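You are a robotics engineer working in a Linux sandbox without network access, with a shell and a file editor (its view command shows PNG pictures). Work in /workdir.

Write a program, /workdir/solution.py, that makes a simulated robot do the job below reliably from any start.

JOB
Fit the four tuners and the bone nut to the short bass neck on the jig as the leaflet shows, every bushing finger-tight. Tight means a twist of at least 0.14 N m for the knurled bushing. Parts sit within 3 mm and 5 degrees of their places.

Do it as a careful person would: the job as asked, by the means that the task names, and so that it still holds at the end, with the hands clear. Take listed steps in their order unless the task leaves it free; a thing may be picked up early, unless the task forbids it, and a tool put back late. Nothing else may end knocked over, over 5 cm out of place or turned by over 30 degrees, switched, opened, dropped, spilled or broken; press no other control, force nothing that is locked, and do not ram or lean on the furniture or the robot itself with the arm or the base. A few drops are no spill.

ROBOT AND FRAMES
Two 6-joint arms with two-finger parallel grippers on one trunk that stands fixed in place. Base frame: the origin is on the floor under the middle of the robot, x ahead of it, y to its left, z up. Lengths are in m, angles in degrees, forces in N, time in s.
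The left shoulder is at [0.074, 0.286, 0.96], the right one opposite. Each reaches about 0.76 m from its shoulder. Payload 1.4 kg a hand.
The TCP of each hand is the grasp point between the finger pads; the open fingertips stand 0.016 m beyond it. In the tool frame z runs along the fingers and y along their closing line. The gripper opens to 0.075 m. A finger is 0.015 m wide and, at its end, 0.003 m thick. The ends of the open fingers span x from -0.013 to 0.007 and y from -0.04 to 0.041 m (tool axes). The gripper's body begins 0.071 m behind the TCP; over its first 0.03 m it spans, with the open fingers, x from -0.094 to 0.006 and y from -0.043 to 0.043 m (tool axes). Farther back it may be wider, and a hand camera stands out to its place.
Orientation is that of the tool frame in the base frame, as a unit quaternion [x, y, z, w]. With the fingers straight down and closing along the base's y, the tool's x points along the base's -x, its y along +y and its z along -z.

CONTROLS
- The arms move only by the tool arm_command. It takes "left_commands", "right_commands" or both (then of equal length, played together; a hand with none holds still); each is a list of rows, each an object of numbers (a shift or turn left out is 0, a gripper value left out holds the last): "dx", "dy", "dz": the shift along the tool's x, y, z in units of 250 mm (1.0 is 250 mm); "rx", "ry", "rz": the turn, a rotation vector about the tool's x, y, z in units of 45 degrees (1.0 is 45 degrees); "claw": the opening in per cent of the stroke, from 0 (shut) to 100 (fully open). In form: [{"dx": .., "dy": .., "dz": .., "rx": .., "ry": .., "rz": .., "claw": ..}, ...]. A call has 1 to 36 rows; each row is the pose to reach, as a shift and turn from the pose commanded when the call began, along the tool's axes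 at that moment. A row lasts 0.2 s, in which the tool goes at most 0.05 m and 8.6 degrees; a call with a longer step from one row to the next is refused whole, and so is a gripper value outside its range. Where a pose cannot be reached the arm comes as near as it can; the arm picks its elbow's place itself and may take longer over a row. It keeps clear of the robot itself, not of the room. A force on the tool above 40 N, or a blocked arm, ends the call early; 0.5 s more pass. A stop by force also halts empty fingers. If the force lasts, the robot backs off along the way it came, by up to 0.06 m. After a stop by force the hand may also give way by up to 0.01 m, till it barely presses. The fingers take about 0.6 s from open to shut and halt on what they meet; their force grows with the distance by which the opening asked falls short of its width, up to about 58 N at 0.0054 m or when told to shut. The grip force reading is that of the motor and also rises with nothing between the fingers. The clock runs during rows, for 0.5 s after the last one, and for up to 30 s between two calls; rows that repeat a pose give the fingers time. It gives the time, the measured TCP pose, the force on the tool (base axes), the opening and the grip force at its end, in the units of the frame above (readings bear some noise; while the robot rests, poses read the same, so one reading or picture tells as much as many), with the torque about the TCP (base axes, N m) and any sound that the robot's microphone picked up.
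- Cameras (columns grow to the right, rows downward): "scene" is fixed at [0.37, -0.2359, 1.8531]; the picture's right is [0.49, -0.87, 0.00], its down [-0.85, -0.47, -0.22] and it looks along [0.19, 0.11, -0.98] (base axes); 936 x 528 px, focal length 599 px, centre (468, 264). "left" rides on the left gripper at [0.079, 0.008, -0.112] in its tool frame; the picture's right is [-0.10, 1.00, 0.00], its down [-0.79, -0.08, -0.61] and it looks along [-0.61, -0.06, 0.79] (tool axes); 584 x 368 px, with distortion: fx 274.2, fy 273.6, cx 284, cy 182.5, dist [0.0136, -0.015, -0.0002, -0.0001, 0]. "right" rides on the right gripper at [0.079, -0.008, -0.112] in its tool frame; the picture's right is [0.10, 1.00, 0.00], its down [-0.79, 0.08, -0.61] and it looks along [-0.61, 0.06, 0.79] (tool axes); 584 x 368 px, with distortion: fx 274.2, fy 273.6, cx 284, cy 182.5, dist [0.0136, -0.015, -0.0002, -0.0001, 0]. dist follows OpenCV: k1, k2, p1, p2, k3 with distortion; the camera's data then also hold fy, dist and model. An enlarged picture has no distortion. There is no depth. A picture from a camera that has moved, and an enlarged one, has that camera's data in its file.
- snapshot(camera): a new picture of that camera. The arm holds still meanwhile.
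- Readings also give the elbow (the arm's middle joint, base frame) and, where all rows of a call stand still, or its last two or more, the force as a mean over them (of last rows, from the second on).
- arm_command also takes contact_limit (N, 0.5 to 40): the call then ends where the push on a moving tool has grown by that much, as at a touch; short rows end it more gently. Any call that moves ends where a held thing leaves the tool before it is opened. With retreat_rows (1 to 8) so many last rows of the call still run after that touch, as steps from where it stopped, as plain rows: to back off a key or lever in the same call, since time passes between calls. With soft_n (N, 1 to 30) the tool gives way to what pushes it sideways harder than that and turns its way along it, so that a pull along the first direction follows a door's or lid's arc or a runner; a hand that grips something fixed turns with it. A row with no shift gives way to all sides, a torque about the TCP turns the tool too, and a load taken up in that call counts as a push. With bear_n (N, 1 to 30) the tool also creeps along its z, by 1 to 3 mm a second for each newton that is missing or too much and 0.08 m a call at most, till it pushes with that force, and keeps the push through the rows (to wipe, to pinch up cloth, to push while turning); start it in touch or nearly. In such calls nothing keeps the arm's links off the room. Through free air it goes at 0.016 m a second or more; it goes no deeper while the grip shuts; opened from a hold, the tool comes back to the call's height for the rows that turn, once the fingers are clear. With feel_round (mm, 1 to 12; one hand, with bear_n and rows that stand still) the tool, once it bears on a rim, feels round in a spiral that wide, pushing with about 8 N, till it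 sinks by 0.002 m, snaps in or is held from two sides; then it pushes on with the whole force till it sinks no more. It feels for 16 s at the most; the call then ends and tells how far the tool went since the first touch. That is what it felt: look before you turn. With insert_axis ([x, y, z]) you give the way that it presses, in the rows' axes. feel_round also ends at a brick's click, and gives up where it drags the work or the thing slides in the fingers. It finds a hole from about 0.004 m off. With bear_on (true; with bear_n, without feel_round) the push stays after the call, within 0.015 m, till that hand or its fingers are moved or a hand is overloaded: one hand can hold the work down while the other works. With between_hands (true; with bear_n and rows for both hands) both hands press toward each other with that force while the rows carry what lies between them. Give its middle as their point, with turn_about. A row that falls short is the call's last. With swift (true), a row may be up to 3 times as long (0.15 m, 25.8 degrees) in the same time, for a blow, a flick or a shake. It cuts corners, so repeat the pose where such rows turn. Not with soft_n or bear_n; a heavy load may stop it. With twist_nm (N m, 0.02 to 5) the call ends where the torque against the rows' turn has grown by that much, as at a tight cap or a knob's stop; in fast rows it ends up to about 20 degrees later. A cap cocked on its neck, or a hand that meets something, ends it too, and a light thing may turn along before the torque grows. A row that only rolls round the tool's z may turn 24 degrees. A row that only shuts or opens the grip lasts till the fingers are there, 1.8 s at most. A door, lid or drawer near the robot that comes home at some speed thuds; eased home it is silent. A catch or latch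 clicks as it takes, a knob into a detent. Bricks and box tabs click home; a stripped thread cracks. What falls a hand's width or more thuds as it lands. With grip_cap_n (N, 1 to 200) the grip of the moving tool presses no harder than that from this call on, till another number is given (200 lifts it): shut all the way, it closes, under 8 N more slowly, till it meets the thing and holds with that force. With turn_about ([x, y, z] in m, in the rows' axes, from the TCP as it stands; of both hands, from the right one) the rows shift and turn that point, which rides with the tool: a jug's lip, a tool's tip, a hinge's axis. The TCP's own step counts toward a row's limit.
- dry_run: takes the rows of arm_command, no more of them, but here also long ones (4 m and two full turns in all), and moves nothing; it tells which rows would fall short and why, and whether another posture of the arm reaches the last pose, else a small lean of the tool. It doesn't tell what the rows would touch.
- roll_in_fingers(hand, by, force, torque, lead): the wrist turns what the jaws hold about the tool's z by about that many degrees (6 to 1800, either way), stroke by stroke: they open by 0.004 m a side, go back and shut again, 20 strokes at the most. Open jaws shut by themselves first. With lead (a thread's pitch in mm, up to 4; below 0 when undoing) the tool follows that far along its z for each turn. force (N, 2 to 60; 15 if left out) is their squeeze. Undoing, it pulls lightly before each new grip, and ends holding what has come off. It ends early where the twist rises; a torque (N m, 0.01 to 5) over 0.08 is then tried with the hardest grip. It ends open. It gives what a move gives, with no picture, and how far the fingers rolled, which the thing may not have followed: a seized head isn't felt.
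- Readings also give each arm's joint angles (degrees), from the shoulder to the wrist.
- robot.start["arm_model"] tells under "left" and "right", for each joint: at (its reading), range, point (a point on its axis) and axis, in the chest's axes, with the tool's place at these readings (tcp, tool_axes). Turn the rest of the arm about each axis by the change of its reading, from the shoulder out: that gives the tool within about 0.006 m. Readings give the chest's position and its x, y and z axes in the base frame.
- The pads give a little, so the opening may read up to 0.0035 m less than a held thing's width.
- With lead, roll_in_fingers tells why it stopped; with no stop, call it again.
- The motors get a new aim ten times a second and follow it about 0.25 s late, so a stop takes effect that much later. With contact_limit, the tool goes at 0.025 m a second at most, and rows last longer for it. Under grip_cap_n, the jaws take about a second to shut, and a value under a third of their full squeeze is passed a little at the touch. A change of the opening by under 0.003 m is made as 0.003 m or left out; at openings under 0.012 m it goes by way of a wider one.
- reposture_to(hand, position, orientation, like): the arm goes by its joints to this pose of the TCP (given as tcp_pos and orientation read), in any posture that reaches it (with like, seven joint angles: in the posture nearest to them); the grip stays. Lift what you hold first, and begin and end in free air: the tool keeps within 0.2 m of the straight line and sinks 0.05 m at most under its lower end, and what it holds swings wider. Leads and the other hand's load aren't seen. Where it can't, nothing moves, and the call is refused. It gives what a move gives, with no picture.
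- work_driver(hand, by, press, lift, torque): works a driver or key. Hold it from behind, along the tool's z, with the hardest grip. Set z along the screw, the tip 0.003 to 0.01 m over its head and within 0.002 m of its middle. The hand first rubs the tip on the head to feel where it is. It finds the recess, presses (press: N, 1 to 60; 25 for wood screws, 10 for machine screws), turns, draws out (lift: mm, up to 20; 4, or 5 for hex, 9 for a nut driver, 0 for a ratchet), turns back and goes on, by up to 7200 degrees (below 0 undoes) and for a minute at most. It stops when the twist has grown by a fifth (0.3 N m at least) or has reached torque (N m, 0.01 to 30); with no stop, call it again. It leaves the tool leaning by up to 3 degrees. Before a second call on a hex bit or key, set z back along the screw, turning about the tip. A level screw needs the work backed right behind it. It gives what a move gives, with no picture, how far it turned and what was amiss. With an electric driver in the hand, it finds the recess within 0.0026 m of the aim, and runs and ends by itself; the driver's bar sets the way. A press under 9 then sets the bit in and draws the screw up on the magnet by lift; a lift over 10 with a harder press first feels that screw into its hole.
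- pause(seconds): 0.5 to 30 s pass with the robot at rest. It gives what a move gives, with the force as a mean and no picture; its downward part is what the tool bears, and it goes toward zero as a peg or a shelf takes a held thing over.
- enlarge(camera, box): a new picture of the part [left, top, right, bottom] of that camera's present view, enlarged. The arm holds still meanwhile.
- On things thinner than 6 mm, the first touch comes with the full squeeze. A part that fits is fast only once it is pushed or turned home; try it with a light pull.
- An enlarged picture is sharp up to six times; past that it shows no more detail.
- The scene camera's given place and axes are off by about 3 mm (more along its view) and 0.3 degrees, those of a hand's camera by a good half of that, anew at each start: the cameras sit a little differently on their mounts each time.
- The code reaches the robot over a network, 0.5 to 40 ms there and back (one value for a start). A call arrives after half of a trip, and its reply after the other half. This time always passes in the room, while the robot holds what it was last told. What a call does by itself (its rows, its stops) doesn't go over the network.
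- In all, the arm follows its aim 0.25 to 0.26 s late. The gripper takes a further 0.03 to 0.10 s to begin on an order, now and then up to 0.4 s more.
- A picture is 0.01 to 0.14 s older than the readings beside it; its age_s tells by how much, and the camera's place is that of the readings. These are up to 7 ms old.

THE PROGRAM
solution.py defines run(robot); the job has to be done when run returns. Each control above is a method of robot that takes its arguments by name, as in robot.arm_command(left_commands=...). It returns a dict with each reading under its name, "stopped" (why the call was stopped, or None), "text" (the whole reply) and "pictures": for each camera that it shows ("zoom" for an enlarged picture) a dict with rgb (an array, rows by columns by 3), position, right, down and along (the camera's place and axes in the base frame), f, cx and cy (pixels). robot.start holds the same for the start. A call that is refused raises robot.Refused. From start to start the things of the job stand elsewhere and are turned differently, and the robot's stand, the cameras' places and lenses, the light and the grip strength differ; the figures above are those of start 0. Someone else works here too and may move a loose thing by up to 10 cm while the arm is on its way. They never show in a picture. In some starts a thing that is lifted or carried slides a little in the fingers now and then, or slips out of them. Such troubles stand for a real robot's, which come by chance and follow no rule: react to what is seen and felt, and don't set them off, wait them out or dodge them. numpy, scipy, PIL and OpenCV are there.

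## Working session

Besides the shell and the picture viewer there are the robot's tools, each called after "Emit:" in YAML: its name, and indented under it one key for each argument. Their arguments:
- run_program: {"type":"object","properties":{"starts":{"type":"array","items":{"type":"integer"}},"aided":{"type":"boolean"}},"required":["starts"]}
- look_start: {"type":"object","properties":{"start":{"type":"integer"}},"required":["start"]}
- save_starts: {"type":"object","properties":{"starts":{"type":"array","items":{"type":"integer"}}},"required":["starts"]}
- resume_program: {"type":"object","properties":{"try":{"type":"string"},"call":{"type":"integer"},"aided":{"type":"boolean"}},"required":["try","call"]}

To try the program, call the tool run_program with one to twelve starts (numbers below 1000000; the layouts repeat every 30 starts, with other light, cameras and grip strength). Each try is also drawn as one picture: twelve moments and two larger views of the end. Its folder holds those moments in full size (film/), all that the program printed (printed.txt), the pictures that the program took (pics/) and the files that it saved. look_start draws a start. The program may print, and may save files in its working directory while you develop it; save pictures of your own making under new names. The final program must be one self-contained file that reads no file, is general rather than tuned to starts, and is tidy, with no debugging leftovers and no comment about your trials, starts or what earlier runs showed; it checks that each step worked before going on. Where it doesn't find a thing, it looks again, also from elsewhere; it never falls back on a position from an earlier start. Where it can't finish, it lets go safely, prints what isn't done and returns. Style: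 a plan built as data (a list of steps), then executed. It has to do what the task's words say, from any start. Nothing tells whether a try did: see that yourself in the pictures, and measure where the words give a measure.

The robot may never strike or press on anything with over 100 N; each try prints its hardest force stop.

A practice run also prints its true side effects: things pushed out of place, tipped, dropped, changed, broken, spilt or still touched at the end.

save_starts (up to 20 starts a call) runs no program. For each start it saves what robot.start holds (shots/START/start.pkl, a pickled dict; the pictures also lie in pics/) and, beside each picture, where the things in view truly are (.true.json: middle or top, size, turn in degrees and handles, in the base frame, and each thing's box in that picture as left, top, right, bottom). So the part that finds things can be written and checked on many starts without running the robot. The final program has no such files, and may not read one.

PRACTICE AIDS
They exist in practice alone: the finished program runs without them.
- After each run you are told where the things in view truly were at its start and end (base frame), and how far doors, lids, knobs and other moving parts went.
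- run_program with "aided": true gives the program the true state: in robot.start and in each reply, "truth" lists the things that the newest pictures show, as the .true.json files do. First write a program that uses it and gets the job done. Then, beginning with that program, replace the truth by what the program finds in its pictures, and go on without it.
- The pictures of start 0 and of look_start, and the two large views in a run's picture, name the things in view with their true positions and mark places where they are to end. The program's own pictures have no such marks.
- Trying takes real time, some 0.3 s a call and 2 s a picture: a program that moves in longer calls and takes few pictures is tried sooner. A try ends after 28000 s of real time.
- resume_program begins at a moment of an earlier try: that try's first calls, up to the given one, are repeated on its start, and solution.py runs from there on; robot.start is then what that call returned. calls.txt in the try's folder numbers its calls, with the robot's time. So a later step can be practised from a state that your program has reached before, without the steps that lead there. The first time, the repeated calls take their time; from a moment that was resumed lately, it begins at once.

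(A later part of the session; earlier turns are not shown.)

```bash
cd /workdir; cat src/00_head.py src/10_shapes.py
```

```text
"""Fits four tuners, their washers and bushings, and the bone nut to a bass neck on its jig.

The parts are found by laying edge models over the pictures.  The same models tell where the
hands truly are, and a filter learns from this how the arms depart from their readings.
The jig stands too far off for an upright hand, so the hands work leaning forward.
"""
import collections
import contextlib
import dataclasses
import functools
import itertools

import cv2
import numpy as np
from scipy.spatial import ConvexHull, cKDTree
from scipy.spatial.transform import Rotation

MM = 0.001
DEG = np.pi / 180
BENCH = 0.74


class Setback(Exception):
    """A step did not do what it should."""


class Halt(Setback):
    """A move was ended early."""


# ---------------------------------------------------------------- poses (4 x 4 matrices)

def shift(x=0.0, y=0.0, z=0.0):
    pose = np.eye(4)
    pose[:3, 3] = x, y, z
    return pose


def turn(axis, degrees):
    i, j = {"x": (1, 2), "y": (2, 0), "z": (0, 1)}[axis]
    pose = np.eye(4)
    pose[i, i] = pose[j, j] = np.cos(degrees * DEG)
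    pose[j, i] = np.sin(degrees * DEG)
    pose[i, j] = -pose[j, i]
    return pose


def inverse(pose):
    out = np.eye(4)
    out[:3, :3] = pose[:3, :3].T
    out[:3, 3] = -pose[:3, :3].T @ pose[:3, 3]
    return out


def apply(pose, points):
    return np.asarray(points, float) @ pose[:3, :3].T + pose[:3, 3]


def motion(twist, pivot):
    """The move that turns by twist[3:] about the pivot and shifts by twist[:3]; one for each twist."""
    pose = np.tile(np.eye(4), twist.shape[:-1] + (1, 1))
    pose[..., :3, :3] = Rotation.from_rotvec(twist[..., 3:]).as_matrix()
    pose[..., :3, 3] = twist[..., :3] + pivot - pose[..., :3, :3] @ pivot
    return pose


def gap(pose, other):
    """The shift and the rotation vector, in base axes, that lead from other to pose."""
    spin = Rotation.from_matrix(pose[:3, :3] @ other[:3, :3].T).as_rotvec()
    return np.r_[pose[:3, 3] - other[:3, 3], spin]


def heading(pose):
    return np.arctan2(pose[1, 0], pose[0, 0]) / DEG


def slant(pose):
    return np.arccos(np.clip(pose[2, 2], -1, 1)) / DEG


def wrap(degrees, period=360):
    return (degrees + period / 2) % period - period / 2


def standing(x, y, yaw=0.0, height=0.0):
    return shift(x, y, BENCH + height) @ turn("z", yaw)


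def spread(xy, z, tilt, yaw):
    """Standard deviations of a pose, from millimetres and degrees."""
    return np.array([xy * MM, xy * MM, z * MM, tilt * DEG, tilt * DEG, yaw * DEG]) + 1e-7


# ---------------------------------------------------------------- shapes (in mm)

WALL, WOOD, CHERRY, CORK = (150, 135, 105), (175, 143, 97), (170, 110, 60), (160, 110, 62)
MAPLE, ROSEWOOD, WALNUT = (212, 160, 66), (62, 50, 50), (95, 62, 48)
BLACK, GRAPHITE, SLATE, SHADOW = (28, 28, 28), (35, 35, 35), (55, 58, 60), (55, 35, 18)
BONE, STEEL, BRASS, BRONZE, MIRROR = (240, 235, 212), (185, 178, 162), (235, 190, 50), (150, 95, 20), None


class Solid:
    """A convex piece of a thing: its face planes, its edges, points on its skin and its colour.

    traced tells which edges are looked for in pictures: "all", "upper" or "none".
    """

    def __init__(self, corners, colour, traced="all"):
        corners = np.asarray(corners, float) * MM
        hull = ConvexHull(corners)
        self.planes, face = np.unique(np.round(hull.equations, 7), axis=0, return_inverse=True)
        self.corners, self.colour = corners[hull.vertices], colour
        self.triangles = corners[hull.simplices]
        ends, faces = [], []
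        for i, simplex in enumerate(hull.simplices):
            for k, j in enumerate(hull.neighbors[i]):
                underneath = min(self.planes[face[i], 2], self.planes[face[j], 2]) < -0.9
                wanted = traced == "all" or (traced == "upper" and not underneath)
                if i < j and face[i] != face[j] and wanted:
                    a, b = corners[np.delete(simplex, k)]
                    cuts = np.linspace(a, b, int(np.linalg.norm(b - a) / 0.02) + 2)
                    ends += zip(cuts, cuts[1:])
                    faces += [(face[i], face[j])] * (len(cuts) - 1)
        self.ends, self.faces = np.reshape(ends, (-1, 2, 3)), np.array(faces, int).reshape(-1, 2)
        normals = self.planes[self.faces, :3]
        self.sharp = (normals[:, 0] * normals[:, 1]).sum(1) < 0.5

    @functools.lru_cache(None)
    def skin(self, spacing):
        points = [self.corners]
        for triangle in self.triangles:
            tip = np.linalg.norm(np.roll(triangle, 1, 0) - np.roll(triangle, -1, 0), axis=1).argmin()
            a, b, c = np.roll(triangle, -tip, 0)
            length = max(np.linalg.norm(b - a), np.linalg.norm(c - a))
            for share in np.linspace(0, 1, int(length / spacing) + 2)[1:]:
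                count = int(share * np.linalg.norm(c - b) / spacing) + 2
                points.append(np.linspace(a + share * (b - a), a + share * (c - a), count))
        points = np.concatenate(points)
        return points[np.unique(np.round(points / (0.7 * spacing)), axis=0, return_index=True)[1]]


def prism(outline, low, high, colour, traced="all"):
    return Solid([(x, y, z) for x, y in outline for z in (low, high)], colour, traced)


def box(xs, ys, zs, colour, traced="all"):
    return Solid(list(itertools.product(xs, ys, zs)), colour, traced)


def lathe(profile, colour, x=0.0, y=0.0, sides=24, traced="all"):
    """A round piece with an upright axis, from (diameter, height) pairs."""
    angles = np.arange(sides) * 2 * np.pi / sides
    return Solid([(x + d / 2 * np.cos(a), y + d / 2 * np.sin(a), z)
                  for d, z in profile for a in angles], colour, traced)


def spot(diameter, z, colour, x=0.0, y=0.0, sides=24):
    return lathe([(diameter, z), (diameter, z + 0.06)], colour, x, y, sides)


PITCH = 45.0
BOARD, RIM, CORK_TOP = 18.0, 25.0, 24.0
CASE, THREAD_TOP, POST_TOP = 14.0, 38.0, 52.0
HEAD_BACK, HEAD_FACE, SLOT_FLOOR, FRETBOARD = 8.0, 22.0, 24.0, 29.0
NECK_AXIS, SLOT, NECK_END = -12.0, -180.0, -554.5
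RIDGE, SEAT_PITCH, WASHER_THICK, BUSHING_HIGH, NUT_HIGH = 15.0, 48.0, 2.0, 9.0, 10.5


def half_width(y):
    return 19.0 + 9.0 * (y - SLOT) / (NECK_END - SLOT)


def jig_shape():
    """The origin is on the bench under the first pocket; the pockets follow along -y."""
    solids = [box((-52.2, 62.6), (40.0, -569.2), (0, BOARD), CHERRY),
              box((-47.0, 23.0), (-490.0, -549.5), (BOARD, CORK_TOP), CORK)]
    for x, y in itertools.product((-40.7, 50.6), (28.1, -560.3)):
        solids.append(lathe([(7.4, BOARD), (4.4, BOARD + 1.5)], STEEL, x, y, 12))
    for y in -PITCH * np.arange(4):
        high = (BOARD, RIM)
        solids.append(box((-19.5, -16.0), (y - 17.4, y + 17.4), high, SLATE))
        for side in (-1, 1):
            solids.append(box((-19.5, 19.5), (y + side * 13.5, y + side * 17.4), high, SLATE))
            solids.append(box((16.0, 19.5), (y + side * 5.5, y + side * 17.4), high, SLATE))
    return solids


def neck_shape():
    """The origin is under the first hole, level with the back of the heel."""
    def strip(start, end):
        return [(NECK_AXIS + side * half_width(y), y) for y in (start, end) for side in (-1, 1)]

    head = [(17.8, 23.8), (13.8, 27.8), (-15.9, 27.8), (-46.0, -9.9), (-52.0, -124.8),
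            (-31.0, -172.0), (7.0, -172.0), (17.8, -150.0)]
    back = [(NECK_AXIS + half_width(y) * np.cos(a), y, SLOT_FLOOR - 22 * np.sin(a))
            for y in (-172.0, -470.0) for a in np.linspace(0, np.pi, 9)]
    solids = [prism(head, HEAD_BACK, HEAD_FACE, MAPLE, "upper"),
              prism(strip(SLOT - 3, NECK_END), SLOT_FLOOR, FRETBOARD, ROSEWOOD),
              prism(strip(SLOT + 3, SLOT + 8), SLOT_FLOOR, FRETBOARD, ROSEWOOD),
              Solid(back, MAPLE, "none"),
              prism(strip(-470.0, NECK_END), 0, SLOT_FLOOR, MAPLE, "none")]
    solids += [spot(13.0, HEAD_FACE, SHADOW, 0, -PITCH * i) for i in range(4)]
    frets = SLOT - 583.2 * (1 - 0.5 ** (np.arange(18) / 12))
    solids += [spot(5.5, FRETBOARD, BONE, NECK_AXIS, frets[i - 1:i + 1].mean(), 12)
               for i in (3, 5, 7, 9, 12, 15, 17)]
    return solids


def tuner_shape(dull):
    """The origin is under the post; the key points along x.  The lid shines, but for a dull margin."""
    def rounded(*corners):
        return [(sx * (15.0 - a), sy * (12.9 - b), z) for sx in (-1, 1) for sy in (-1, 1) for a, b, z in corners]

    key = [(x, side * y) for x, y in ((30.6, 5.9), (44.3, 14.7), (55.0, 9.8)) for side in (-1, 1)]
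    return [Solid(rounded((2, 2, 0), (0, 2, 2), (2, 0, 2), (0, 2, CASE - 1.3), (2, 0, CASE - 1.3)), MIRROR),
            Solid(rounded((dull, 2, CASE - 1.3), (2, dull, CASE - 1.3), (2, 2, CASE)), (225, 222, 212)),
            Solid(rounded(*[(a, b, CASE - z) for a, b in ((-0.05, 2), (2, -0.05)) for z in (1.3, 3.5)]), STEEL, "none"),
            prism(key, 8.2, 11.7, STEEL, "upper"), box((15, 31), (-2.2, 2.2), (7.8, 12), STEEL, "none"),
            lathe([(11.8, CASE), (11.8, THREAD_TOP - 1.5), (9, THREAD_TOP)], MIRROR),
            lathe([(9, THREAD_TOP), (9, POST_TOP - 2.5), (6.2, POST_TOP)], MIRROR),
            spot(6.2, POST_TOP, STEEL, sides=16)]


def rest_shape():
    """The origin is on the bench under the first washer; the others follow along -y."""
    return [box((-21.8, 21.8), (24.5, -224.5), (0, 6), WALNUT),
            box((-3, 3), (21, -165), (6, RIDGE), WALNUT, "none"),
            box((-7, 7), (-186, -210), (6, 11), WALNUT, "none")]


def ring_shape(outer, high, colour):
    return [lathe([(outer - 1.6, 0), (outer, 0.8), (outer, high - 0.6), (outer - 1, high - 0.1)], colour, sides=32)]


def finger_shape(side):
    """In tool axes, with the pad at y = 0; from its end back to the slide."""
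    sections = [[(x, side * y, z) for x in (back, 6.0) for y in (0, thick)]
                for back, thick, z in ((-5.9, 2.9, 14.3), (-26.2, 7.5, -12.3), (-50.0, 26.1, -58.2))]
    return [Solid(sections[0] + sections[1], BLACK), Solid(sections[1] + sections[2], BLACK)]


SHAPES = {
    "jig": jig_shape(),
    "neck": neck_shape(),
    "tuner": tuner_shape(0.1),
    "tuner from above": tuner_shape(1.7),
    "rest": rest_shape(),
    "washer": ring_shape(24, WASHER_THICK, GRAPHITE) + [spot(13.3, WASHER_THICK, WALNUT)],
    "bushing": ring_shape(20.3, BUSHING_HIGH, BRONZE) + [spot(19.8, BUSHING_HIGH - 0.1, BRASS),
                                                         spot(13.6, BUSHING_HIGH, (85, 62, 35))],
    "nut": [box((-19, 19), (-2.4, 2.4), (0, NUT_HIGH), BONE)],
    "bench": [box((-500, 700), (-1500, 1500), (-30, 0), WOOD, "none")],
    "rear": [box((85, 400), (-1200, 600), (0, 250), WALL, "none")],
    "side": [box((-170, 400), (-600, 0), (0, 105), WALL, "none"),
             box((-170, 400), (-600, -90), (0, 200), WALL, "none")],
    "finger+": finger_shape(1),
    "finger-": finger_shape(-1),
    "palm": [box((-94, 6), (-48, 48), (-101, -58), BLACK, "none"),
             box((-76, -12), (-32, 32), (-200, -101), BLACK, "none")],
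    "camera": [box((62, 96), (-25, 25), (-132, -100), BLACK, "none"),
               box((-12, 70), (-6, 6), (-135, -112), BLACK, "none")],
}


class Thing:
    """A shape at a pose."""

    def __init__(self, kind, pose):
        self.kind, self.pose, self.solids = kind, pose, SHAPES[kind]

    @property
    def place(self):
        return self.pose[:3, 3]

    def moved(self, move):
        return Thing(self.kind, move @ self.pose)

    def skin(self, spacing=0.004):
        return apply(self.pose, np.concatenate([solid.skin(spacing) for solid in self.solids]))


GROUND = Thing("bench", standing(0.6, 0))


def hand_parts(pose, width):
    return [Thing("finger+", pose @ shift(y=width / 2)), Thing("finger-", pose @ shift(y=-width / 2)),
            Thing("palm", pose)]


@functools.lru_cache(None)
def hand_skin(width):
    parts = hand_parts(np.eye(4), width) + [Thing("camera", np.eye(4))]
    return np.concatenate([part.skin(0.003 if "finger" in part.kind else 0.008) for part in parts])


class Relief:
    """How high the things stand over each square millimetre of the bench, with a margin round them."""

    CORNER, SIZE = np.array([0.0, -0.9]), np.array([1000, 1800])

    def __init__(self, things, margin):
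        heights = np.zeros(self.SIZE, np.float32)
        solids = [apply(thing.pose, solid.corners) for thing in things for solid in thing.solids]
        for corners in sorted(solids, key=lambda corners: corners[:, 2].max()):
            outline = cv2.convexHull(self.cells(corners)[:, ::-1].copy())
            cv2.fillConvexPoly(heights, outline, float(corners[:, 2].max() - BENCH))
        disc = cv2.getStructuringElement(cv2.MORPH_ELLIPSE, (2 * round(margin / MM) + 1,) * 2)
        self.heights = cv2.dilate(heights, disc)

    def cells(self, points):
        return np.clip(np.round((points[:, :2] - self.CORNER) / MM), 0, self.SIZE - 1).astype(np.int32)

    def headroom(self, points):
        return (points[:, 2] - BENCH - self.heights[tuple(self.cells(points).T)]).min()
```

```bash
cd /workdir; cat src/40_cell.py src/50_grips.py
```

```text
# ---------------------------------------------------------------- the bench and what is on it

WORK_AREA = np.array([(0.28, -0.68), (0.80, 0.66)])

# For each kind: how many there are, the height of its top, the hues in which it stands out,
# the headings to try, and the share of its edges that has to be seen.
SEARCH = {
    "jig": (1, 22, [(-1, 0, 0)], range(-12, 13, 3), 0.5),
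    "neck": (1, 24, [(0.8, 0.55, -0.3)], range(-42, 43, 3), 0.5),
    "rest": (1, 6, [(-0.6, -0.6, -0.4)], range(-45, 46, 3), 0.5),
    "tuner": (4, 12, [(-0.3, 0.2, 0.9)], range(0, 360, 10), 0.5),
    "nut": (1, NUT_HIGH, [(0, 0.4, 0.9)], range(0, 180, 10), 0.5),
    "bushing": (4, BUSHING_HIGH, [(0.6, 0.3, -0.75), (0.35, 0, -1), (0.7, 0.7, 0)], [0], 0.6),
    "washer": (4, WASHER_THICK, [(-0.6, -0.4, -0.1)], [0], 0.5),
}


def hand_pose(place, yaw, lean):
    """A hand with a level closing line whose fingers lean from straight down toward a heading."""
    return shift(*place) @ turn("z", yaw) @ turn("y", 180 - lean)


class Cell:
    """The robot with its arms, the loose things, and those that have been fitted."""

    def __init__(self, robot):
        self.robot, self.arms = robot, [Arm(robot, "left"), Arm(robot, "right")]
        self.loose, self.fitted, self.walls, self.missed, self.scene = [], {}, [], [], None

    @property
    def things(self):
        return self.loose + list(self.fitted.values())

    @property
    def jig(self):
        return self.fitted["jig", 0]

    def loose_part(self, kind, goal):
        parts = [part for part in self.loose if part.kind == kind]
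        if not parts:
            raise Setback(f"no loose {kind} is to be seen")
        return min(parts, key=lambda part: np.linalg.norm(part.place - goal[:3, 3]))

    def relief(self, margin, without=None):
        return Relief([thing for thing in self.things + self.walls if thing is not without], margin)

    def misgiving(self, hand):
        """The cost of a pose of the hand that is like one in which it has missed a part."""
        return sum(3 * np.exp(-np.sum((gap(hand, pose) / spread(25, 4, 20, 20)) ** 2)) for pose in self.missed)

    # ---- from above

    def enlarged(self, left, top, width, height):
        reply = self.robot.enlarge(camera="scene", box=[left, top, left + width, top + height])
        return reply["pictures"]["zoom"]

    def panorama(self):
        """The whole view of the scene camera, three times as sharp."""
        self.scene = self.scene or View(self.robot.snapshot(camera="scene")["pictures"]["scene"])
        width, height = (self.scene.size // 3).tolist()
        tiles = [[self.enlarged(j * width, i * height, width, height) for j in range(3)] for i in range(3)]
        return View(dict(tiles[0][0], rgb=np.vstack([np.hstack([t["rgb"] for t in row]) for row in tiles])))

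    def close_up(self, place):
        size = self.scene.size // 6
        corner = np.clip(self.scene.project(place) - size / 2, 0, self.scene.size - size).astype(int)
        return View(self.enlarged(*corner.tolist(), *size.tolist()))

    def find(self, view, kind, count, region=WORK_AREA):
        """The loose things of a kind that a picture shows, apart from those that are known."""
        _, top, hues, yaws, least = SEARCH[kind]
        model = Thing("tuner from above" if kind == "tuner" else kind, standing(0, 0))
        taken = Relief([t for t in self.things if (kind, t.kind) != ("washer", "rest")], 0.005)
        free_turn = len(yaws) > 1
        span = 0.6 * DEG * (yaws[1] - yaws[0]) if free_turn else 0
        found = []
        for hue in hues:
            poses = [(pose, score) for pose, score in likely_poses(view, model, top, hue, yaws, region)
                     if taken.headroom(np.array([(*pose[:2, 3], BENCH + MM)])) > 0]
            for pose, score in poses[:2 * count + 2]:
                thing = Thing(model.kind, pose)
                moves = grid(thing.place, np.eye(3), (0.003, 0.003, 0, 0, 0, span), (MM, MM, 0, 0, 0, span / 3))
                fit = best_fit([view], [thing], self.things + [GROUND], thing.place,
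                               spread(5, 0, 0, 5 * free_turn), moves, 1.5, 2)
                if fit.quality > least:
                    found.append((score * fit.quality, Thing(kind, fit.move @ pose)))
        chosen = []
        for _, thing in sorted(found, key=lambda entry: -entry[0]):
            if len(chosen) < count and all(np.linalg.norm(thing.place - t.place) > 0.018 for t in chosen):
                chosen.append(thing)
        return chosen

    def seated_washers(self, view, rest):
        """The washers that lie in their seats on the rest's ridge."""
        seats = [Thing("washer", rest.pose @ shift(0, -SEAT_PITCH * MM * i, RIDGE * MM)) for i in range(4)]
        fits = [Fit([view], [seat], [rest, GROUND], seat.place, spread(1.5, 0, 0, 0), (2, 1.5)) for seat in seats]
        return [seat.moved(fit.move) for seat, fit in zip(seats, fits) if fit.quality > 0.3]

    def survey(self):
        """Finds the things that are not yet known, with the arms out of the way."""
        for arm in self.arms:
            self.park(arm)
            arm.doubt = arm.doubt + np.diag(0.2 * ERROR_SPREAD) ** 2
        view = self.panorama()
        for kind, (count, *_) in SEARCH.items():
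            count -= sum(thing.kind == kind for thing in self.things)
            found = self.find(view, kind, count) if count > 0 else []
            if kind == "rest" and found:
                found += self.seated_washers(view, found[0])
            if kind != "jig":
                self.loose += found
            elif found:
                self.fitted["jig", 0] = found[0]
            elif count:
                raise Setback("the jig is not to be seen")
        if not self.walls:
            rightmost = min(thing.skin()[:, 1].min() for thing in self.things)
            self.walls = [Thing("rear", self.jig.pose), Thing("side", standing(self.jig.place[0], rightmost - 0.05))]

    # ---- from the hands

    def hand_view(self, arm):
        view = View(self.robot.snapshot(camera=arm.name)["pictures"][arm.name])
        if arm.mount is None:
            tool = chain(arm.side, arm.reading)[0]
            fingers = hand_parts(tool, arm.width)
            moves = grid(tool[:3, 3], view.pose[:3, :3], (0.004, 0.004, 0, 0, 0, 0), (MM,) * 6)
            fit = best_fit([view], fingers, [], view.pose[:3, 3], spread(1.2, 1.2, 0.15, 0.15), moves)
            arm.mount = inverse(tool) @ inverse(fit.move) @ view.pose
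        return view

    def look(self, arm, anchors=None):
        """Learns where a hand is from what its camera shows of the anchors (of all things, if none are named)."""
        view = self.hand_view(arm)
        view.pose, slope, doubt = arm.eye()
        eye, axes = view.pose[:3, 3], view.pose[:3, :3]
        hand = hand_parts(arm.pose(), arm.width) + [arm.held] * bool(arm.held) + [GROUND]
        sight = np.sqrt(np.trace(doubt[3:, 3:]) / 3 + np.trace(doubt[:3, :3]) / 3 / 0.15 ** 2)
        doubt = doubt + np.diag(spread(2, 2, 0.5, 0.5) ** 2)
        for span in (min(4 * sight, 7.2 * DEG), 9.6 * DEG):
            moves = grid(eye, axes, (0, 0, 0, span, span, 0.6 * span), np.array([0, 0, 0, 0.6, 0.6, 1.5]) * DEG)
            fit = best_fit([view], self.things, hand, eye, doubt, moves, 2.5)
            miss = gap(fit.move @ shift(*eye), shift(*eye))
            if fit.quality > 0.38 and miss @ np.linalg.solve(doubt, miss) < 45:
                break
            if fit.count < 150:
                return view
        else:
            raise Setback(f"the {arm.name} camera does not show what it should")
        anchors = anchors or self.things
        others = [thing.moved(fit.move) for thing in self.things if thing not in anchors]
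        fit = Fit([view], anchors, others + hand, eye, spread(10, 10, 3, 3), (3, 1.5), fit.move)
        arm.learn(slope, gap(inverse(fit.move) @ view.pose, view.pose), fit.information)
        view.pose = arm.pose() @ arm.mount
        return view

    def refit(self, arm, views, things, sigma, least=0.3):
        """Corrects the pose of some things that move as one, and tells what share of their edges is seen."""
        others = [t for t in self.things if t not in things] + hand_parts(arm.pose(), arm.width) + [GROUND]
        pivot = apply(arm.pose(), PAD) if arm.held in things else things[0].skin().mean(0)
        fit = best_fit(views, things, others, pivot, sigma, scatter(pivot, sigma))
        if fit.quality > least:
            for thing in things:
                thing.pose = fit.move @ thing.pose
            if arm.held in things:
                arm.grip = inverse(arm.pose()) @ arm.held.pose
        return fit.quality

    # ---- getting about

    @staticmethod
    def waypoints(arm, start, end):
        """Postures that keep a wide swing from bulging out: folded up, or on the straight line."""
        if min(start[0], end[0]) < FOLDED[0] + 10 < max(start[0], end[0]):
            return [np.r_[max(start[0], end[0]), FOLDED[1:]]]
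        if abs(start[0] - end[0]) < 20:
            return []
        middle = arm.pose((start + end) / 2)
        middle[:3, 3] = (arm.pose(start) + arm.pose(end))[:3, 3] / 2
        return [arm.reachable(arm.solve(middle))]

    def travel(self, arm, goal, **options):
        """Takes an arm to a posture, no higher over the things than it must go."""
        relief, points = self.relief(0.012), hand_skin(STROKE)
        if arm.held:
            points = np.vstack([points, apply(inverse(arm.pose()), arm.held.skin())])
        heights = [arm.pose(q)[2, 3] for q in (arm.q, goal)]
        for level in min(heights) + np.arange(0, 0.2, 0.015):
            ends = [arm.reachable(arm.lifted(q, max(level - z, 0))) for q, z in zip((arm.q, goal), heights)]
            path = [ends[0], *self.waypoints(arm, *ends), ends[1]]
            postures = np.concatenate([np.linspace(a, b, 20) for a, b in zip(path, path[1:])])
            if all(relief.headroom(apply(arm.pose(q), points)) > 0.012 for q in postures):
                return arm.follow(path + [goal], **options)
        raise Setback(f"the {arm.name} arm has no clear way")

    def park(self, arm):
        if arm.aim is None:
            arm.reposture(FOLDED)
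        elif np.abs(arm.q - FOLDED).max() > 5:
            self.travel(arm, FOLDED)

    def take_turn(self, arm):
        """Parks the other arm; an arm that has not worked yet first looks round to learn its errors."""
        self.park(self.arms[arm is self.arms[0]])
        if arm.mount is not None:
            return True
        toward = apply(self.jig.pose, (-0.1, -0.25 - 0.15 * arm.side, 0)) - shoulder(arm.side)
        bearing = np.arctan2(toward[1], toward[0]) / DEG
        for radius, height, yaw, lean in ((0.38, 0.15, 0, 5), (0.46, 0.14, 30, 30), (0.5, 0.13, -25, 40)):
            place = apply(standing(*shoulder(arm.side)[:2], bearing), (radius, 0, height))
            self.travel(arm, arm.solve(hand_pose(place, bearing + yaw, lean)), width=STROKE, hold=4)
            self.look(arm)
# ---------------------------------------------------------------- choosing how to take a part

YAW_STEP = 6
YAWS, LEANS = np.arange(0, 360, YAW_STEP), np.arange(0, 70, 4)


def pinch(yaw, lean, corner, back=0.0):
    """The hand's pose in a part's frame, with the pads on its upright axis, or back from it."""
    height = corner + 4 * (np.sin(lean * DEG) + np.cos(lean * DEG))
    return turn("z", yaw) @ hand_pose((-back * MM, 0, height * MM), 0, lean) @ shift(*-PAD)


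@dataclasses.dataclass
class Hold:
    """A way to hold a part; lengths are in mm."""
    width: float            # between the pads
    opening: float          # of the fingers on their way to it
    release: float          # of the fingers as they leave it in its place; 0 if it cannot be fitted so
    force: float            # of the grip
    corners: tuple = ()     # heights of the fingers' lowest corner above its base
    tilt: float = 0.0       # how far it may lean when it is fitted
    yaws: tuple = tuple(YAWS)
    backs: tuple = (0.0,)   # how far the pads may stay back from its axis

    @property
    def squares(self):
        """Whether the pads meet flat faces, and so turn the part square to them."""
        return len(self.yaws) < len(YAWS)

    @property
    def grips(self):
        return np.array(list(itertools.product(LEANS, self.corners, self.backs)))


HOLDS = {
    "tuner": [Hold(11.8, 34, 30, 40, (20, 25))],
    "washer": [Hold(24.0, 50, 36, 20, (-3.5,), 16), Hold(24.0, 44, 36, 20, (0.6,), 16)],
    "bushing": [Hold(20.3, 40, 34, 20, (2.0,), 12)],
    "nut": [Hold(4.8, 24, 18, 30, (5.7, 7.0), 12, (0, 180)), Hold(38.0, 52, 0, 20, (1.2,), 0, (90, 270), (0, 4, 5))],
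}
MASS = {"tuner": 0.06, "neck": 0.42}
PERIOD = {"tuner": 360, "nut": 180}


def strain(arm, hand):
    """The cost of a pose of the hand that takes the joints near their limits."""
    if room(joints_for(arm.side, hand)) < -14:
        return np.inf
    q = arm.solve(hand, 1)
    if room(q) > 1:
        q[2] = CRANK + np.sqrt(max((q[2] - CRANK) ** 2 - max(arm.lost_bend(q), 0), 0))
    margins = np.minimum(q - LIMITS[0], LIMITS[1] - q)
    return np.sum((1 - margins / np.array([15, 15, 20, 15, 20, 15])).clip(0) ** 2 * 4) if room(q) > 1 else np.inf


@dataclasses.dataclass
class Leg:
    """One carry: the grip in the part's frame, where the part goes, and how much it then leans."""
    cost: float
    arm: Arm = None
    hold: Hold = None
    grip: np.ndarray = None
    goal: np.ndarray = None
    tilt: float = 0.0
    last: bool = True


class Planner:
    """Finds a grip with which an arm can take a part and fit it, or else a place to set it down first."""

    def __init__(self, cell, part):
        self.cell, self.part = cell, part
        self.reliefs = [cell.relief(margin, part) for margin in (0.002, 0.006, 0.012)]
        self.alike = range(0, len(YAWS), PERIOD.get(part.kind, YAW_STEP) // YAW_STEP)

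    def costs(self, arm, pose, hold, opening):
        """The cost of each heading and grip of the hand for the part at that pose."""
        costs = np.full((len(YAWS), len(hold.grips)), np.inf)
        if np.linalg.norm((pose[:3, 3] - shoulder(arm.side))[:2]) > 0.77:
            return costs
        opened, closed = hand_skin(opening * MM), hand_skin(hold.width * MM)
        for yaw, (j, (lean, corner, back)) in itertools.product(hold.yaws, enumerate(hold.grips)):
            hand = pose @ pinch(yaw, lean, corner, back)
            cost = strain(arm, hand)
            if cost < np.inf:
                points = apply(hand, opened)
                tight = [relief.headroom(points) < 0.5 * MM for relief in self.reliefs]
                blocked = tight[0] or self.reliefs[0].headroom(apply(hand, closed)) < 0.5 * MM
                cost += np.inf if blocked else 1.5 * tight[1] + 0.4 * tight[2] + self.cell.misgiving(hand)
                costs[yaw // YAW_STEP, j] = cost + 0.01 * lean + 0.1 * (corner - hold.corners[0] + back)
        return costs

    @staticmethod
    def pair(start, end, hold, tilt):
        """For each turn of the part between two tables: the least cost, and the entries that give it."""
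        lean, corner, back = np.abs(hold.grips[:, None] - hold.grips).T
        change = np.where((lean <= tilt) & (corner + back == 0), 1.5 * lean / max(tilt, 1), np.inf)
        best = []
        for turned in range(len(YAWS)):
            total = start[:, :, None] + change + np.roll(end, -turned, 0)[:, None]
            best.append((total.min(), *np.unravel_index(total.argmin(), total.shape)))
        return best

    def spots(self, *arms):
        """Free places on the bench, the likeliest for a handover between those arms first."""
        jig = self.cell.jig.place
        x, y = np.meshgrid(np.arange(-0.265, -0.07, 0.01) + jig[0], np.arange(-0.4, jig[1] + 0.13, 0.01))
        places = np.stack([x.ravel(), y.ravel(), np.full(x.size, BENCH)], 1)
        relief = self.reliefs[0]
        free = MM * cv2.distanceTransform(np.uint8(relief.heights == 0), cv2.DIST_L2, 3)[tuple(relief.cells(places).T)]
        rank = 0.1 * np.linalg.norm(places - self.part.place, axis=1) - free.clip(0, 0.045) + 9 * (free < 0.022)
        for arm in arms:
            rank += (np.linalg.norm((places - shoulder(arm.side))[:, :2], axis=1) - 0.48).clip(0)
        for _ in range(8):
            place = places[rank.argmin()]
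            rank[np.linalg.norm(places - place, axis=1) < 0.05] = 99
            yield standing(*place[:2])

    def direct(self, goal, hold, takes):
        """The best carry straight to the goal."""
        best = Leg(np.inf)
        for arm, take in zip(self.cell.arms, takes):
            pairs = self.pair(take, self.costs(arm, goal, hold, hold.release), hold, hold.tilt)
            for turned in self.alike:
                cost, i, j, k = pairs[turned]
                if cost < best.cost:
                    best = Leg(cost, arm, hold, pinch(YAWS[i], *hold.grips[j]), goal @ turn("z", YAWS[turned]),
                               hold.grips[k, 0] - hold.grips[j, 0])
        return best

    def staged(self, goal, hold, takes, best):
        """A carry to a place on the bench from which the part can be fitted, if that beats the best so far."""
        arms, then = self.cell.arms, [other for other in HOLDS[self.part.kind] if other.release][-1]
        fits = [self.costs(arm, goal, then, then.release) for arm in arms]
        first, second = (int(np.argmin([table.min() for table in tables])) for tables in (takes, fits))
        least = takes[first].min() + fits[second].min() + 3.0
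        for spot in self.spots(arms[first], arms[second]):
            if best.cost <= least + 1.2:
                break
            down = self.costs(arms[first], spot, hold, hold.opening)
            up = self.costs(arms[second], spot, then, then.opening)
            back = np.array(self.pair(fits[second], up, then, then.tilt))[:, 0]
            for turned, (cost, i, j, _) in enumerate(self.pair(takes[first], down, hold, 0)):
                cost += np.roll(back, -turned)[self.alike].min() + 3.0
                pose = spot @ turn("z", YAWS[turned])
                if cost < best.cost and self.reliefs[1].headroom(Thing(self.part.kind, pose).skin()) > -MM:
                    best = Leg(cost, arms[first], hold, pinch(YAWS[i], *hold.grips[j]), pose, 0, False)
        return best

    def leg(self, goal):
        """The next carry that brings the part toward its goal."""
        for hold in HOLDS[self.part.kind]:
            takes = [self.costs(arm, self.part.pose, hold, hold.opening) for arm in self.cell.arms]
            best = self.direct(goal, hold, takes) if hold.release else Leg(np.inf)
            if best.cost > 4.2:
                best = self.staged(goal, hold, takes, best)
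            if best.cost < np.inf:
                return best
        raise Setback(f"no arm can take the {self.part.kind} where it has to go")
```

```bash
cd /workdir; ls -la --time-style=full-iso runs/035_start*/ | head -60; cat src/60_moves.py src/65_neck.py
```

```text
runs/035_start15/:
total 27392
drwxr-xr-x  4 agent agent     4096 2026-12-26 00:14:26.245488670 +0000 .
drwxr-xr-x 86 agent agent     4096 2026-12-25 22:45:34.405263782 +0000 ..
-rw-r--r--  1 agent agent    16847 1970-01-01 00:00:00.000000000 +0000 calls.txt
drwxr-xr-x  2 agent agent     4096 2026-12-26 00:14:26.197488668 +0000 film
-rw-r--r--  1 agent agent  1428149 1970-01-01 00:00:00.000000000 +0000 film.png
-rw-r--r--  1 agent agent 25953039 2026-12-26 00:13:02.073485120 +0000 log.pkl
-rw-r--r--  1 agent agent    48640 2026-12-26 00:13:02.013485118 +0000 log.txt
drwxr-xr-x  2 agent agent    20480 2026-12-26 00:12:57.841336933 +0000 pics
-rw-r--r--  1 agent agent      529 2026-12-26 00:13:01.921485114 +0000 printed.txt
-rw-r--r--  1 agent agent   443898 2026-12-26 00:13:02.097485121 +0000 sends.pkl
-rw-r--r--  1 agent agent   100259 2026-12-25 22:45:34.411392523 +0000 solution.py

runs/035_start16/:
total 23024
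drwxr-xr-x  4 agent agent     4096 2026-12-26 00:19:28.653501425 +0000 .
drwxr-xr-x 86 agent agent     4096 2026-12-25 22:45:34.405263782 +0000 ..
-rw-r--r--  1 agent agent    16567 1970-01-01 00:00:00.000000000 +0000 calls.txt
drwxr-xr-x  2 agent agent     4096 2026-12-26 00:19:28.501501419 +0000 film
-rw-r--r--  1 agent agent  1470144 1970-01-01 00:00:00.000000000 +0000 film.png
-rw-r--r--  1 agent agent 21399473 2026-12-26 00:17:43.161496976 +0000 log.pkl
-rw-r--r--  1 agent agent    50344 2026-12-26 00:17:43.113496974 +0000 log.txt
drwxr-xr-x  2 agent agent    20480 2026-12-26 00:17:42.851575198 +0000 pics
-rw-r--r--  1 agent agent        0 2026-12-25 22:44:23.236471534 +0000 printed.txt
-rw-r--r--  1 agent agent   488455 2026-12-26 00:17:43.181496977 +0000 sends.pkl
-rw-r--r--  1 agent agent   100259 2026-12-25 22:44:22.842239872 +0000 solution.py

runs/035_start2/:
total 19340
drwxr-xr-x  4 agent agent     4096 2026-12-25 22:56:50.417292295 +0000 .
drwxr-xr-x 86 agent agent     4096 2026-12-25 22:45:34.405263782 +0000 ..
-rw-r--r--  1 agent agent     6660 1970-01-01 00:00:00.000000000 +0000 calls.txt
drwxr-xr-x  2 agent agent     4096 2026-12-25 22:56:50.389292294 +0000 film
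-rw-r--r--  1 agent agent  1567392 1970-01-01 00:00:00.000000000 +0000 film.png
-rw-r--r--  1 agent agent 17943986 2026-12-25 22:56:29.541291415 +0000 log.pkl
-rw-r--r--  1 agent agent    21001 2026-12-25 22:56:29.504833562 +0000 log.txt
drwxr-xr-x  2 agent agent    12288 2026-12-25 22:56:22.247157401 +0000 pics
-rw-r--r--  1 agent agent      644 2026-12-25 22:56:29.397291409 +0000 printed.txt
-rw-r--r--  1 agent agent   119723 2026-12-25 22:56:29.553786157 +0000 sends.pkl
-rw-r--r--  1 agent agent   100259 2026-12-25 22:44:24.830346594 +0000 solution.py

runs/035_start3/:
total 21956
drwxr-xr-x  4 agent agent     4096 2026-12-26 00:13:34.973486508 +0000 .
drwxr-xr-x 86 agent agent     4096 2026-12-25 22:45:34.405263782 +0000 ..
-rw-r--r--  1 agent agent    16729 1970-01-01 00:00:00.000000000 +0000 calls.txt
drwxr-xr-x  2 agent agent     4096 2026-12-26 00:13:34.881486504 +0000 film
-rw-r--r--  1 agent agent  1451521 1970-01-01 00:00:00.000000000 +0000 film.png
-rw-r--r--  1 agent agent 20318366 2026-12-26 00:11:29.669481223 +0000 log.pkl
-rw-r--r--  1 agent agent    52136 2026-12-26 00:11:29.609481220 +0000 log.txt
drwxr-xr-x  2 agent agent    20480 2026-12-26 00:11:29.313885054 +0000 pics
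-rw-r--r--  1 agent agent        0 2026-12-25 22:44:23.821260805 +0000 printed.txt
-rw-r--r--  1 agent agent   491852 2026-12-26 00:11:29.693481224 +0000 sends.pkl
-rw-r--r--  1 agent agent   100259 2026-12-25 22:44:23.472471883 +0000 solution.py

runs/035_start5/:
total 25532
drwxr-xr-x  4 agent agent     4096 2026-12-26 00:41:03.757556051 +0000 .
drwxr-xr-x 86 agent agent     4096 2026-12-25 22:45:34.405263782 +0000 ..
# ---------------------------------------------------------------- taking and placing

HOVER = 0.006
FACE, TIPS, THREADS = CORK_TOP + HEAD_FACE, BOARD + POST_TOP, BOARD + THREAD_TOP

# For each kind: where the first one goes on the jig, and how far off it may be seen there (mm).
SEATS = {
    "tuner": ((0, 0, BOARD), (3, 3, 3)),
    "neck": ((0, 0, CORK_TOP), (3, 3, 3)),
    "washer": ((0, 0, FACE), (3, 3, 6)),
    "bushing": ((0, 0, THREADS - 2.5), (3, 3, 6)),
    "nut": ((NECK_AXIS, SLOT, CORK_TOP + SLOT_FLOOR), (1.9, 1.3, 3)),
}

# Where a part is tried, one after the other (mm ahead and aside); the camera tells distance least well.
GROPING = ((-0.2, 0), (-2.2, 0), (1.8, 0), (-4.2, 0), (-1, 0.9), (-1, -0.9), (-6, 0), (3.5, 0))
NUT_GROPING = ((1.2, 0), (1.2, 0.7), (1.2, -0.7), (1.2, 0.3), (1.2, -0.3), (1.2, 1.3), (1.2, -1.3))


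def seat(cell, kind, index):
    return cell.jig.pose @ shift(*np.multiply(SEATS[kind][0], MM)) @ shift(y=-PITCH * MM * index)


def locate(cell, arm, part):
    """Corrects a loose part's pose from the hand's camera; a washer on the rest goes with the rest."""
    rest = [t for t in cell.loose if t.kind == "rest" or (t.kind == "washer" and t.place[2] > BENCH + 0.01)]
    sigma = spread(3, 0, 0, 1 if part in rest else 4 * (part.kind in PERIOD))
    return cell.refit(arm, [cell.look(arm)], rest if part in rest else [part], sigma) > 0.3


def shut(arm, hold):
    """Closes the fingers and tells whether they are as far apart as the part is wide."""
    arm.fingers(max(hold.width - 7, 0) * MM, 6, grip_cap_n=hold.force)
    return -3.5 < arm.width / MM - hold.width < 1.5


def reach(cell, arm, part, grip):
    """Brings the open fingers round a part; where trims do not get there, they come down on it from above."""
    def height():
        return -arm.miss(part.pose @ grip, PAD)[0][2]

    arm.rise(0.004 - height())
    locate(cell, arm, part)
    if arm.settle(part.pose @ grip, spread(1.2, 0.9, 1.5, 1.5), tries=8) < 8:
        return True
    for _ in range(3):
        arm.rise(0.01)
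        locate(cell, arm, part)
        arm.settle(part.pose @ grip, spread(1.2, 3, 1.5, 1.5), hover=0.009)
        arm.press(height())
        if height() > 0.0015:
            arm.bear(height() + 0.001)
        if (np.abs(arm.miss(part.pose @ grip, PAD)[0]) < spread(3, 2.5, 3, 3)).all():
            return True
    return False


def take(cell, part, leg):
    """Closes the fingers on a loose part and lifts it."""
    arm, grip = leg.arm, leg.grip
    cell.missed.append(part.pose @ grip)
    cell.travel(arm, arm.lifted(arm.solve(part.pose @ grip), 0.045), width=leg.hold.opening * MM)
    if not locate(cell, arm, part):
        raise Setback(f"the {part.kind} is not where it was")
    arm.settle(arm.pose(arm.lifted(arm.solve(part.pose @ grip), 0.045)), spread(2.5, 10, 2, 2))
    if not reach(cell, arm, part, grip):
        raise Setback(f"the hand does not get to the {part.kind}")
    if not shut(arm, leg.hold):
        raise Setback(f"the fingers missed the {part.kind}")
    if leg.hold.squares:
        squaring = np.r_[0, 0, 0, np.cross((part.pose @ grip)[:3, 1], arm.pose()[:3, 1])]
        part.pose = motion(squaring, part.place) @ part.pose
    cell.missed.pop()
    cell.loose.remove(part)
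    arm.hold(part, MASS.get(part.kind, 0.0))
    arm.rise(0.02)


def inspect(cell, arm, anchors=None):
    """Looks where the hand is, and how the part sits in it."""
    part = arm.held
    if not arm.holding():
        raise Setback(f"the {part.kind} has slipped out of the fingers")
    views, sigma = [cell.look(arm, anchors)], spread(1, 2, 2, 3 * (part.kind == "tuner"))
    if cell.refit(arm, views, [part], sigma) < 0.3:
        cell.refit(arm, views, [part], 3 * sigma, 0.45)


def hand_for(arm, leg, height, ahead=0.0, aside=0.0):
    """The hand's pose that has the held part that high over its goal, and off it ahead of the hand and aside."""
    across = (leg.goal @ leg.grip)[:3, 1]
    move = np.r_[ahead * np.cross(across, (0, 0, 1)) + aside * across + (0, 0, height), -leg.tilt * DEG * across]
    return motion(move, leg.goal[:3, 3]) @ leg.goal @ inverse(arm.grip)


def over_goal(arm, leg):
    return arm.held.place[2] - leg.goal[2, 3]


def line_up(cell, arm, leg, entry, tolerance, offset):
    """Looks and trims till a press will take the held part through its place's entry, that high over the goal."""
    for wider in (1, 1.2, 1.4, 1.6):
        inspect(cell, arm, list(cell.fitted.values()))
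        if not arm.settle(hand_for(arm, leg, entry, *offset), wider * tolerance, arm.grip[:3, 3], HOVER):
            return


def has_sunk(cell, arm, leg, height):
    """Whether the held part is less than that high over its goal, at once or under a slightly harder push."""
    for push in (0, 0.008):
        if push:
            arm.bear(push)
        inspect(cell, arm, list(cell.fitted.values()))
        if over_goal(arm, leg) < height:
            return np.hypot(*(arm.held.place - leg.goal[:3, 3])[:2]) < 0.009
    return False


def insert(cell, arm, leg, entry, depth, tolerance, offsets=GROPING):
    """Carries the held part over its place and presses it in through the entry, by that depth."""
    cell.travel(arm, arm.lifted(arm.solve(hand_for(arm, leg, entry)), 0.024))
    for offset in np.multiply(offsets, MM):
        line_up(cell, arm, leg, entry, tolerance, offset)
        arm.press(over_goal(arm, leg) - entry + depth, 0.004)
        if has_sunk(cell, arm, leg, entry - 0.55 * depth):
            return
        arm.rise(0.008 + max(entry - over_goal(arm, leg), 0))
    raise Setback(f"the {arm.held.kind} does not go into its place")


def let_go(arm, width):
    """Stops pushing, and bearing a load, and opens the fingers."""
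    way, arm.load = DOWN * (not arm.laden), NO_LOAD
    arm.send([arm.aim_for(arm.q, way)], hold=1)
    part, arm.held = arm.held, None
    arm.fingers(width * MM)
    return part


def accept(cell, part, index):
    """Counts a part as fitted if it is in its seat."""
    place = seat(cell, part.kind, index)
    off = gap(part.pose, place)
    if (np.abs(off[:3]) < np.multiply(SEATS[part.kind][1], MM)).all() and np.linalg.norm(off[3:]) < 4 * DEG:
        cell.loose.remove(part)
        part.pose, cell.fitted[part.kind, index] = place, part
    return part not in cell.loose


def check_seat(cell, kind, index):
    """Looks from above whether a part sits in its seat; one that is only close to it stays loose."""
    for arm in cell.arms:
        cell.park(arm)
    part, anchor = Thing(kind, seat(cell, kind, index)), cell.fitted.get(("neck", 0), cell.jig)
    view, others = cell.close_up(part.place), [t for t in cell.fitted.values() if t is not anchor] + [GROUND]
    fit = Fit([view], [anchor], others + [part], part.place, spread(2, 0, 0, 0.5), (10, 6, 3, 2))
    view.pose = inverse(fit.move) @ view.pose
    moves = grid(part.place, part.pose[:3, :3], (0.012, 0.004, 0, 0, 0, 0), (0.5 * MM,) * 6)
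    fit = best_fit([view], [part], others + [anchor], part.place, spread(6, 0, 0, 2), moves, 2.5)
    cell.loose = [t for t in cell.loose if t.kind != kind or np.linalg.norm(t.place - part.place) > 0.02]
    if fit.quality < 0.5:
        return False
    cell.loose.append(part.moved(fit.move))
    return accept(cell, cell.loose[-1], index)


def leave_fitted(cell, leg, index, height):
    """Lets go of the held part and lifts the hand; its camera, or else the scene's, has to show the part seated."""
    part = let_go(leg.arm, leg.hold.release)
    part.pose = seat(cell, part.kind, index)
    cell.loose.append(part)
    leg.arm.rise(height)
    if part.kind != "nut":
        with contextlib.suppress(Setback):
            views = [cell.look(leg.arm, list(cell.fitted.values()))]
            sigma = spread(1, SEATS[part.kind][1][2] / 3, 1, 2 * (part.kind in PERIOD))
            if cell.refit(leg.arm, views, [part], sigma) > 0.35 and accept(cell, part, index):
                return
    if not check_seat(cell, part.kind, index):
        raise Setback(f"the {part.kind} does not sit in its place")


def withdraw(arm):
    """Draws the open fingers back along themselves, and lifts the hand."""
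    arm.line(arm.pose() @ shift(z=-0.02))
    arm.rise(0.03)


def set_down(cell, arm, goal):
    """Puts the held part down, upright, at a free place."""
    cell.travel(arm, arm.lifted(arm.solve(goal @ inverse(arm.grip)), 0.02))
    with contextlib.suppress(Setback):
        inspect(cell, arm)
    arm.settle(goal @ inverse(arm.grip), spread(1.5, 15, 2, 4), arm.grip[:3, 3], 0.015, 5)
    arm.press(arm.held.place[2] - goal[2, 3], 0.002)
    part = let_go(arm, arm.width / MM + 16)
    part.pose = standing(*part.place[:2], heading(part.pose), goal[2, 3] - BENCH)
    cell.loose.append(part)
    withdraw(arm)


def fetch(cell, kind, goal):
    """Has an arm take a loose part of that kind, in a grip with which it can be fitted at the goal."""
    part = cell.loose_part(kind, goal)
    for _ in range(4):
        leg = Planner(cell, part).leg(goal)
        if not cell.take_turn(leg.arm):
            leg = Planner(cell, part).leg(goal)
            cell.take_turn(leg.arm)
        take(cell, part, leg)
        if leg.last:
            return leg.arm, leg
        set_down(cell, leg.arm, leg.goal)
    raise Setback(f"no grip was found for the {kind}")


def fit_tuner(cell, index):
    arm, leg = fetch(cell, "tuner", seat(cell, "tuner", index))
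    insert(cell, arm, leg, (RIM - BOARD) * MM, (RIM - BOARD) * MM, spread(0.75, 3.5, 1.5, 1.2))
    leave_fitted(cell, leg, index, 0.04)
# ---------------------------------------------------------------- the neck

NECK_MIDDLE = np.array([NECK_AXIS - 1, -297.0, 16.0]) * MM
HEAD_MIDDLE = np.array([0.0, -1.5 * PITCH, HEAD_BACK]) * MM
OVER_TIPS, OVER_THREADS = ((BOARD + top - CORK_TOP - HEAD_BACK) * MM for top in (POST_TOP, THREAD_TOP))


def neck_pinch(y, cant, lean):
    """The hand's pose on the neck, in its frame, and the width between the pads (mm).

    The closing line is canted, so that the far pad bears on the fretboard's edge and the near
    pad under the round back; the hand leans along the neck.
    """
    c, s = np.cos(cant * DEG), np.sin(cant * DEG)
    width = half_width(y) * c + (FRETBOARD - SLOT_FLOOR) * s + np.hypot(half_width(y) * c, 22 * s)
    edge = shift((NECK_AXIS + half_width(y)) * MM, y * MM, FRETBOARD * MM) @ turn("y", -cant)
    depth = 6 + 0.4 * max(0, 20 - cant)
    return edge @ shift(-width / 2 * MM) @ pinch(np.copysign(90, lean), abs(lean), -depth), width


def neck_over(goal, height, roll=0.0, pitch=0.0):
    """The neck with its head that high over its goal, and rolled and pitched about the head."""
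    return goal @ shift(*HEAD_MIDDLE) @ shift(z=height) @ turn("y", -roll) @ turn("x", pitch) @ shift(*-HEAD_MIDDLE)


def neck_leg(cell, neck, goal):
    """The best grip for the neck; where the arm falls short, the neck is carried rolled a little."""
    around, own = cell.relief(0.003, neck), Relief([neck], 0.004)
    best = Leg(np.inf)
    for arm, y, cant, lean in itertools.product(cell.arms, range(-330, -265, 15), range(0, 29, 2), range(-45, 50, 10)):
        grip, width = neck_pinch(y, cant, lean)
        hand, skin = neck.pose @ grip, hand_skin(round(width + 10) * MM)
        cost = ((y - NECK_MIDDLE[1] / MM) / 30) ** 2 + (cant / 22) ** 2 + (lean / 50) ** 2
        if cost > best.cost or cost + strain(arm, hand) >= best.cost:
            continue
        if around.headroom(apply(hand, skin)) < MM or own.headroom(apply(hand, skin[skin[:, 2] < -0.05])) < MM:
            continue
        cost += strain(arm, hand) + strain(arm, shift(z=0.07) @ hand)
        for roll in range(0, 15, 2):
            hands = [neck_over(goal, height, roll) @ grip for height in (OVER_TIPS + 0.01, OVER_THREADS * (roll > 2))]
            total = cost + (roll / 6) ** 2 + sum(strain(arm, hand) for hand in hands) / 2
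            if total < best.cost and around.headroom(apply(hands[1], skin)) > MM:
                best = Leg(total, arm, Hold(width - 0.5, width + 12, width + 14, 200), grip, goal, roll)
    if best.cost == np.inf:
        raise Setback("no arm can take the neck to the jig")
    return best


def take_neck(cell, neck, leg):
    arm, inward = leg.arm, leg.grip[:3, 2] * [1, 0, 1]

    def short_of_grip(distance):
        return neck.pose @ shift(*(-distance * inward / np.linalg.norm(inward))) @ leg.grip

    cell.travel(arm, arm.solve(short_of_grip(0.05)), width=leg.hold.opening * MM)
    if cell.refit(arm, [cell.look(arm)], [neck], spread(1, 0, 0, 0.2)) < 0.3:
        raise Setback("the neck is not where it was")
    arm.line(short_of_grip(0.025))
    arm.settle(short_of_grip(0.025), spread(2, 3, 2, 2))
    arm.line(short_of_grip(0.003))
    cell.look(arm)
    arm.settle(short_of_grip(0), spread(1.5, 1, 1.5, 1.2))
    arm.fingers(0, 6, grip_cap_n=200)
    if abs(arm.width / MM - leg.hold.width + 1) > 4:
        raise Setback("the fingers missed the neck")
    cell.loose.remove(neck)
    arm.hold(neck, MASS["neck"], NECK_MIDDLE)


def inspect_neck(cell, arm, sigma=spread(1, 1.5, 1, 0.4)):
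    """Looks how the neck lies in the fingers, and tells how high its head is over its seat."""
    views = [cell.look(arm), cell.close_up(apply(arm.held.pose, HEAD_MIDDLE))]
    if cell.refit(arm, views, [arm.held], sigma) < 0.3:
        raise Setback("the neck is not seen in the fingers")
    return apply(arm.held.pose, HEAD_MIDDLE)[2] - BENCH - (CORK_TOP + HEAD_BACK) * MM


def thread_neck(cell, arm, leg):
    """Starts the head's holes on the four posts."""
    for _ in range(4):
        for wider in (1, 1.1, 1.2, 1.4, 1.6):
            inspect_neck(cell, arm)
            entry = neck_over(leg.goal, OVER_TIPS, leg.tilt, 1.0) @ inverse(arm.grip)
            if not arm.settle(entry, wider * spread(0.9, 5, 1.5, 0.5), apply(arm.grip, HEAD_MIDDLE), 0.01, 5):
                break
        arm.press(apply(arm.held.pose, HEAD_MIDDLE)[2] - apply(entry @ arm.grip, HEAD_MIDDLE)[2] + 0.013)
        if inspect_neck(cell, arm) < OVER_TIPS - 0.005:
            return
        arm.rise(0.02)
    raise Setback("the neck does not go over the posts")


def leave_neck(cell, arm, leg):
    """Opens the fingers and draws them off the neck the way they came."""
    inward = arm.pose()[:3, 2] * [1, 0, 1]
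    neck = let_go(arm, leg.hold.release)
    neck.pose = leg.goal
    cell.loose.append(neck)
    arm.line(shift(*(-0.05 * inward / np.linalg.norm(inward))) @ arm.pose())


def fit_neck(cell, index):
    goal = seat(cell, "neck", index)
    neck = cell.loose_part("neck", goal)
    leg = neck_leg(cell, neck, goal)
    if not cell.take_turn(leg.arm):
        leg = neck_leg(cell, neck, goal)
        cell.take_turn(leg.arm)
    arm, lying = leg.arm, neck.pose
    take_neck(cell, neck, leg)
    for height in (0.025, CORK_TOP * MM + OVER_TIPS + 0.02):
        arm.line(shift(z=height) @ lying @ inverse(arm.grip))
        inspect_neck(cell, arm, spread(2, 3, 3, 1))
    arm.line(neck_over(goal, OVER_TIPS + 0.022, leg.tilt, 1.0) @ inverse(arm.grip))
    thread_neck(cell, arm, leg)
    if leg.tilt <= 2:
        arm.rise(-inspect_neck(cell, arm), pace=0.2)
        inspect_neck(cell, arm)
    leave_neck(cell, arm, leg)
    if not check_seat(cell, "neck", index):
        raise Setback("the neck does not sit in its place")
```

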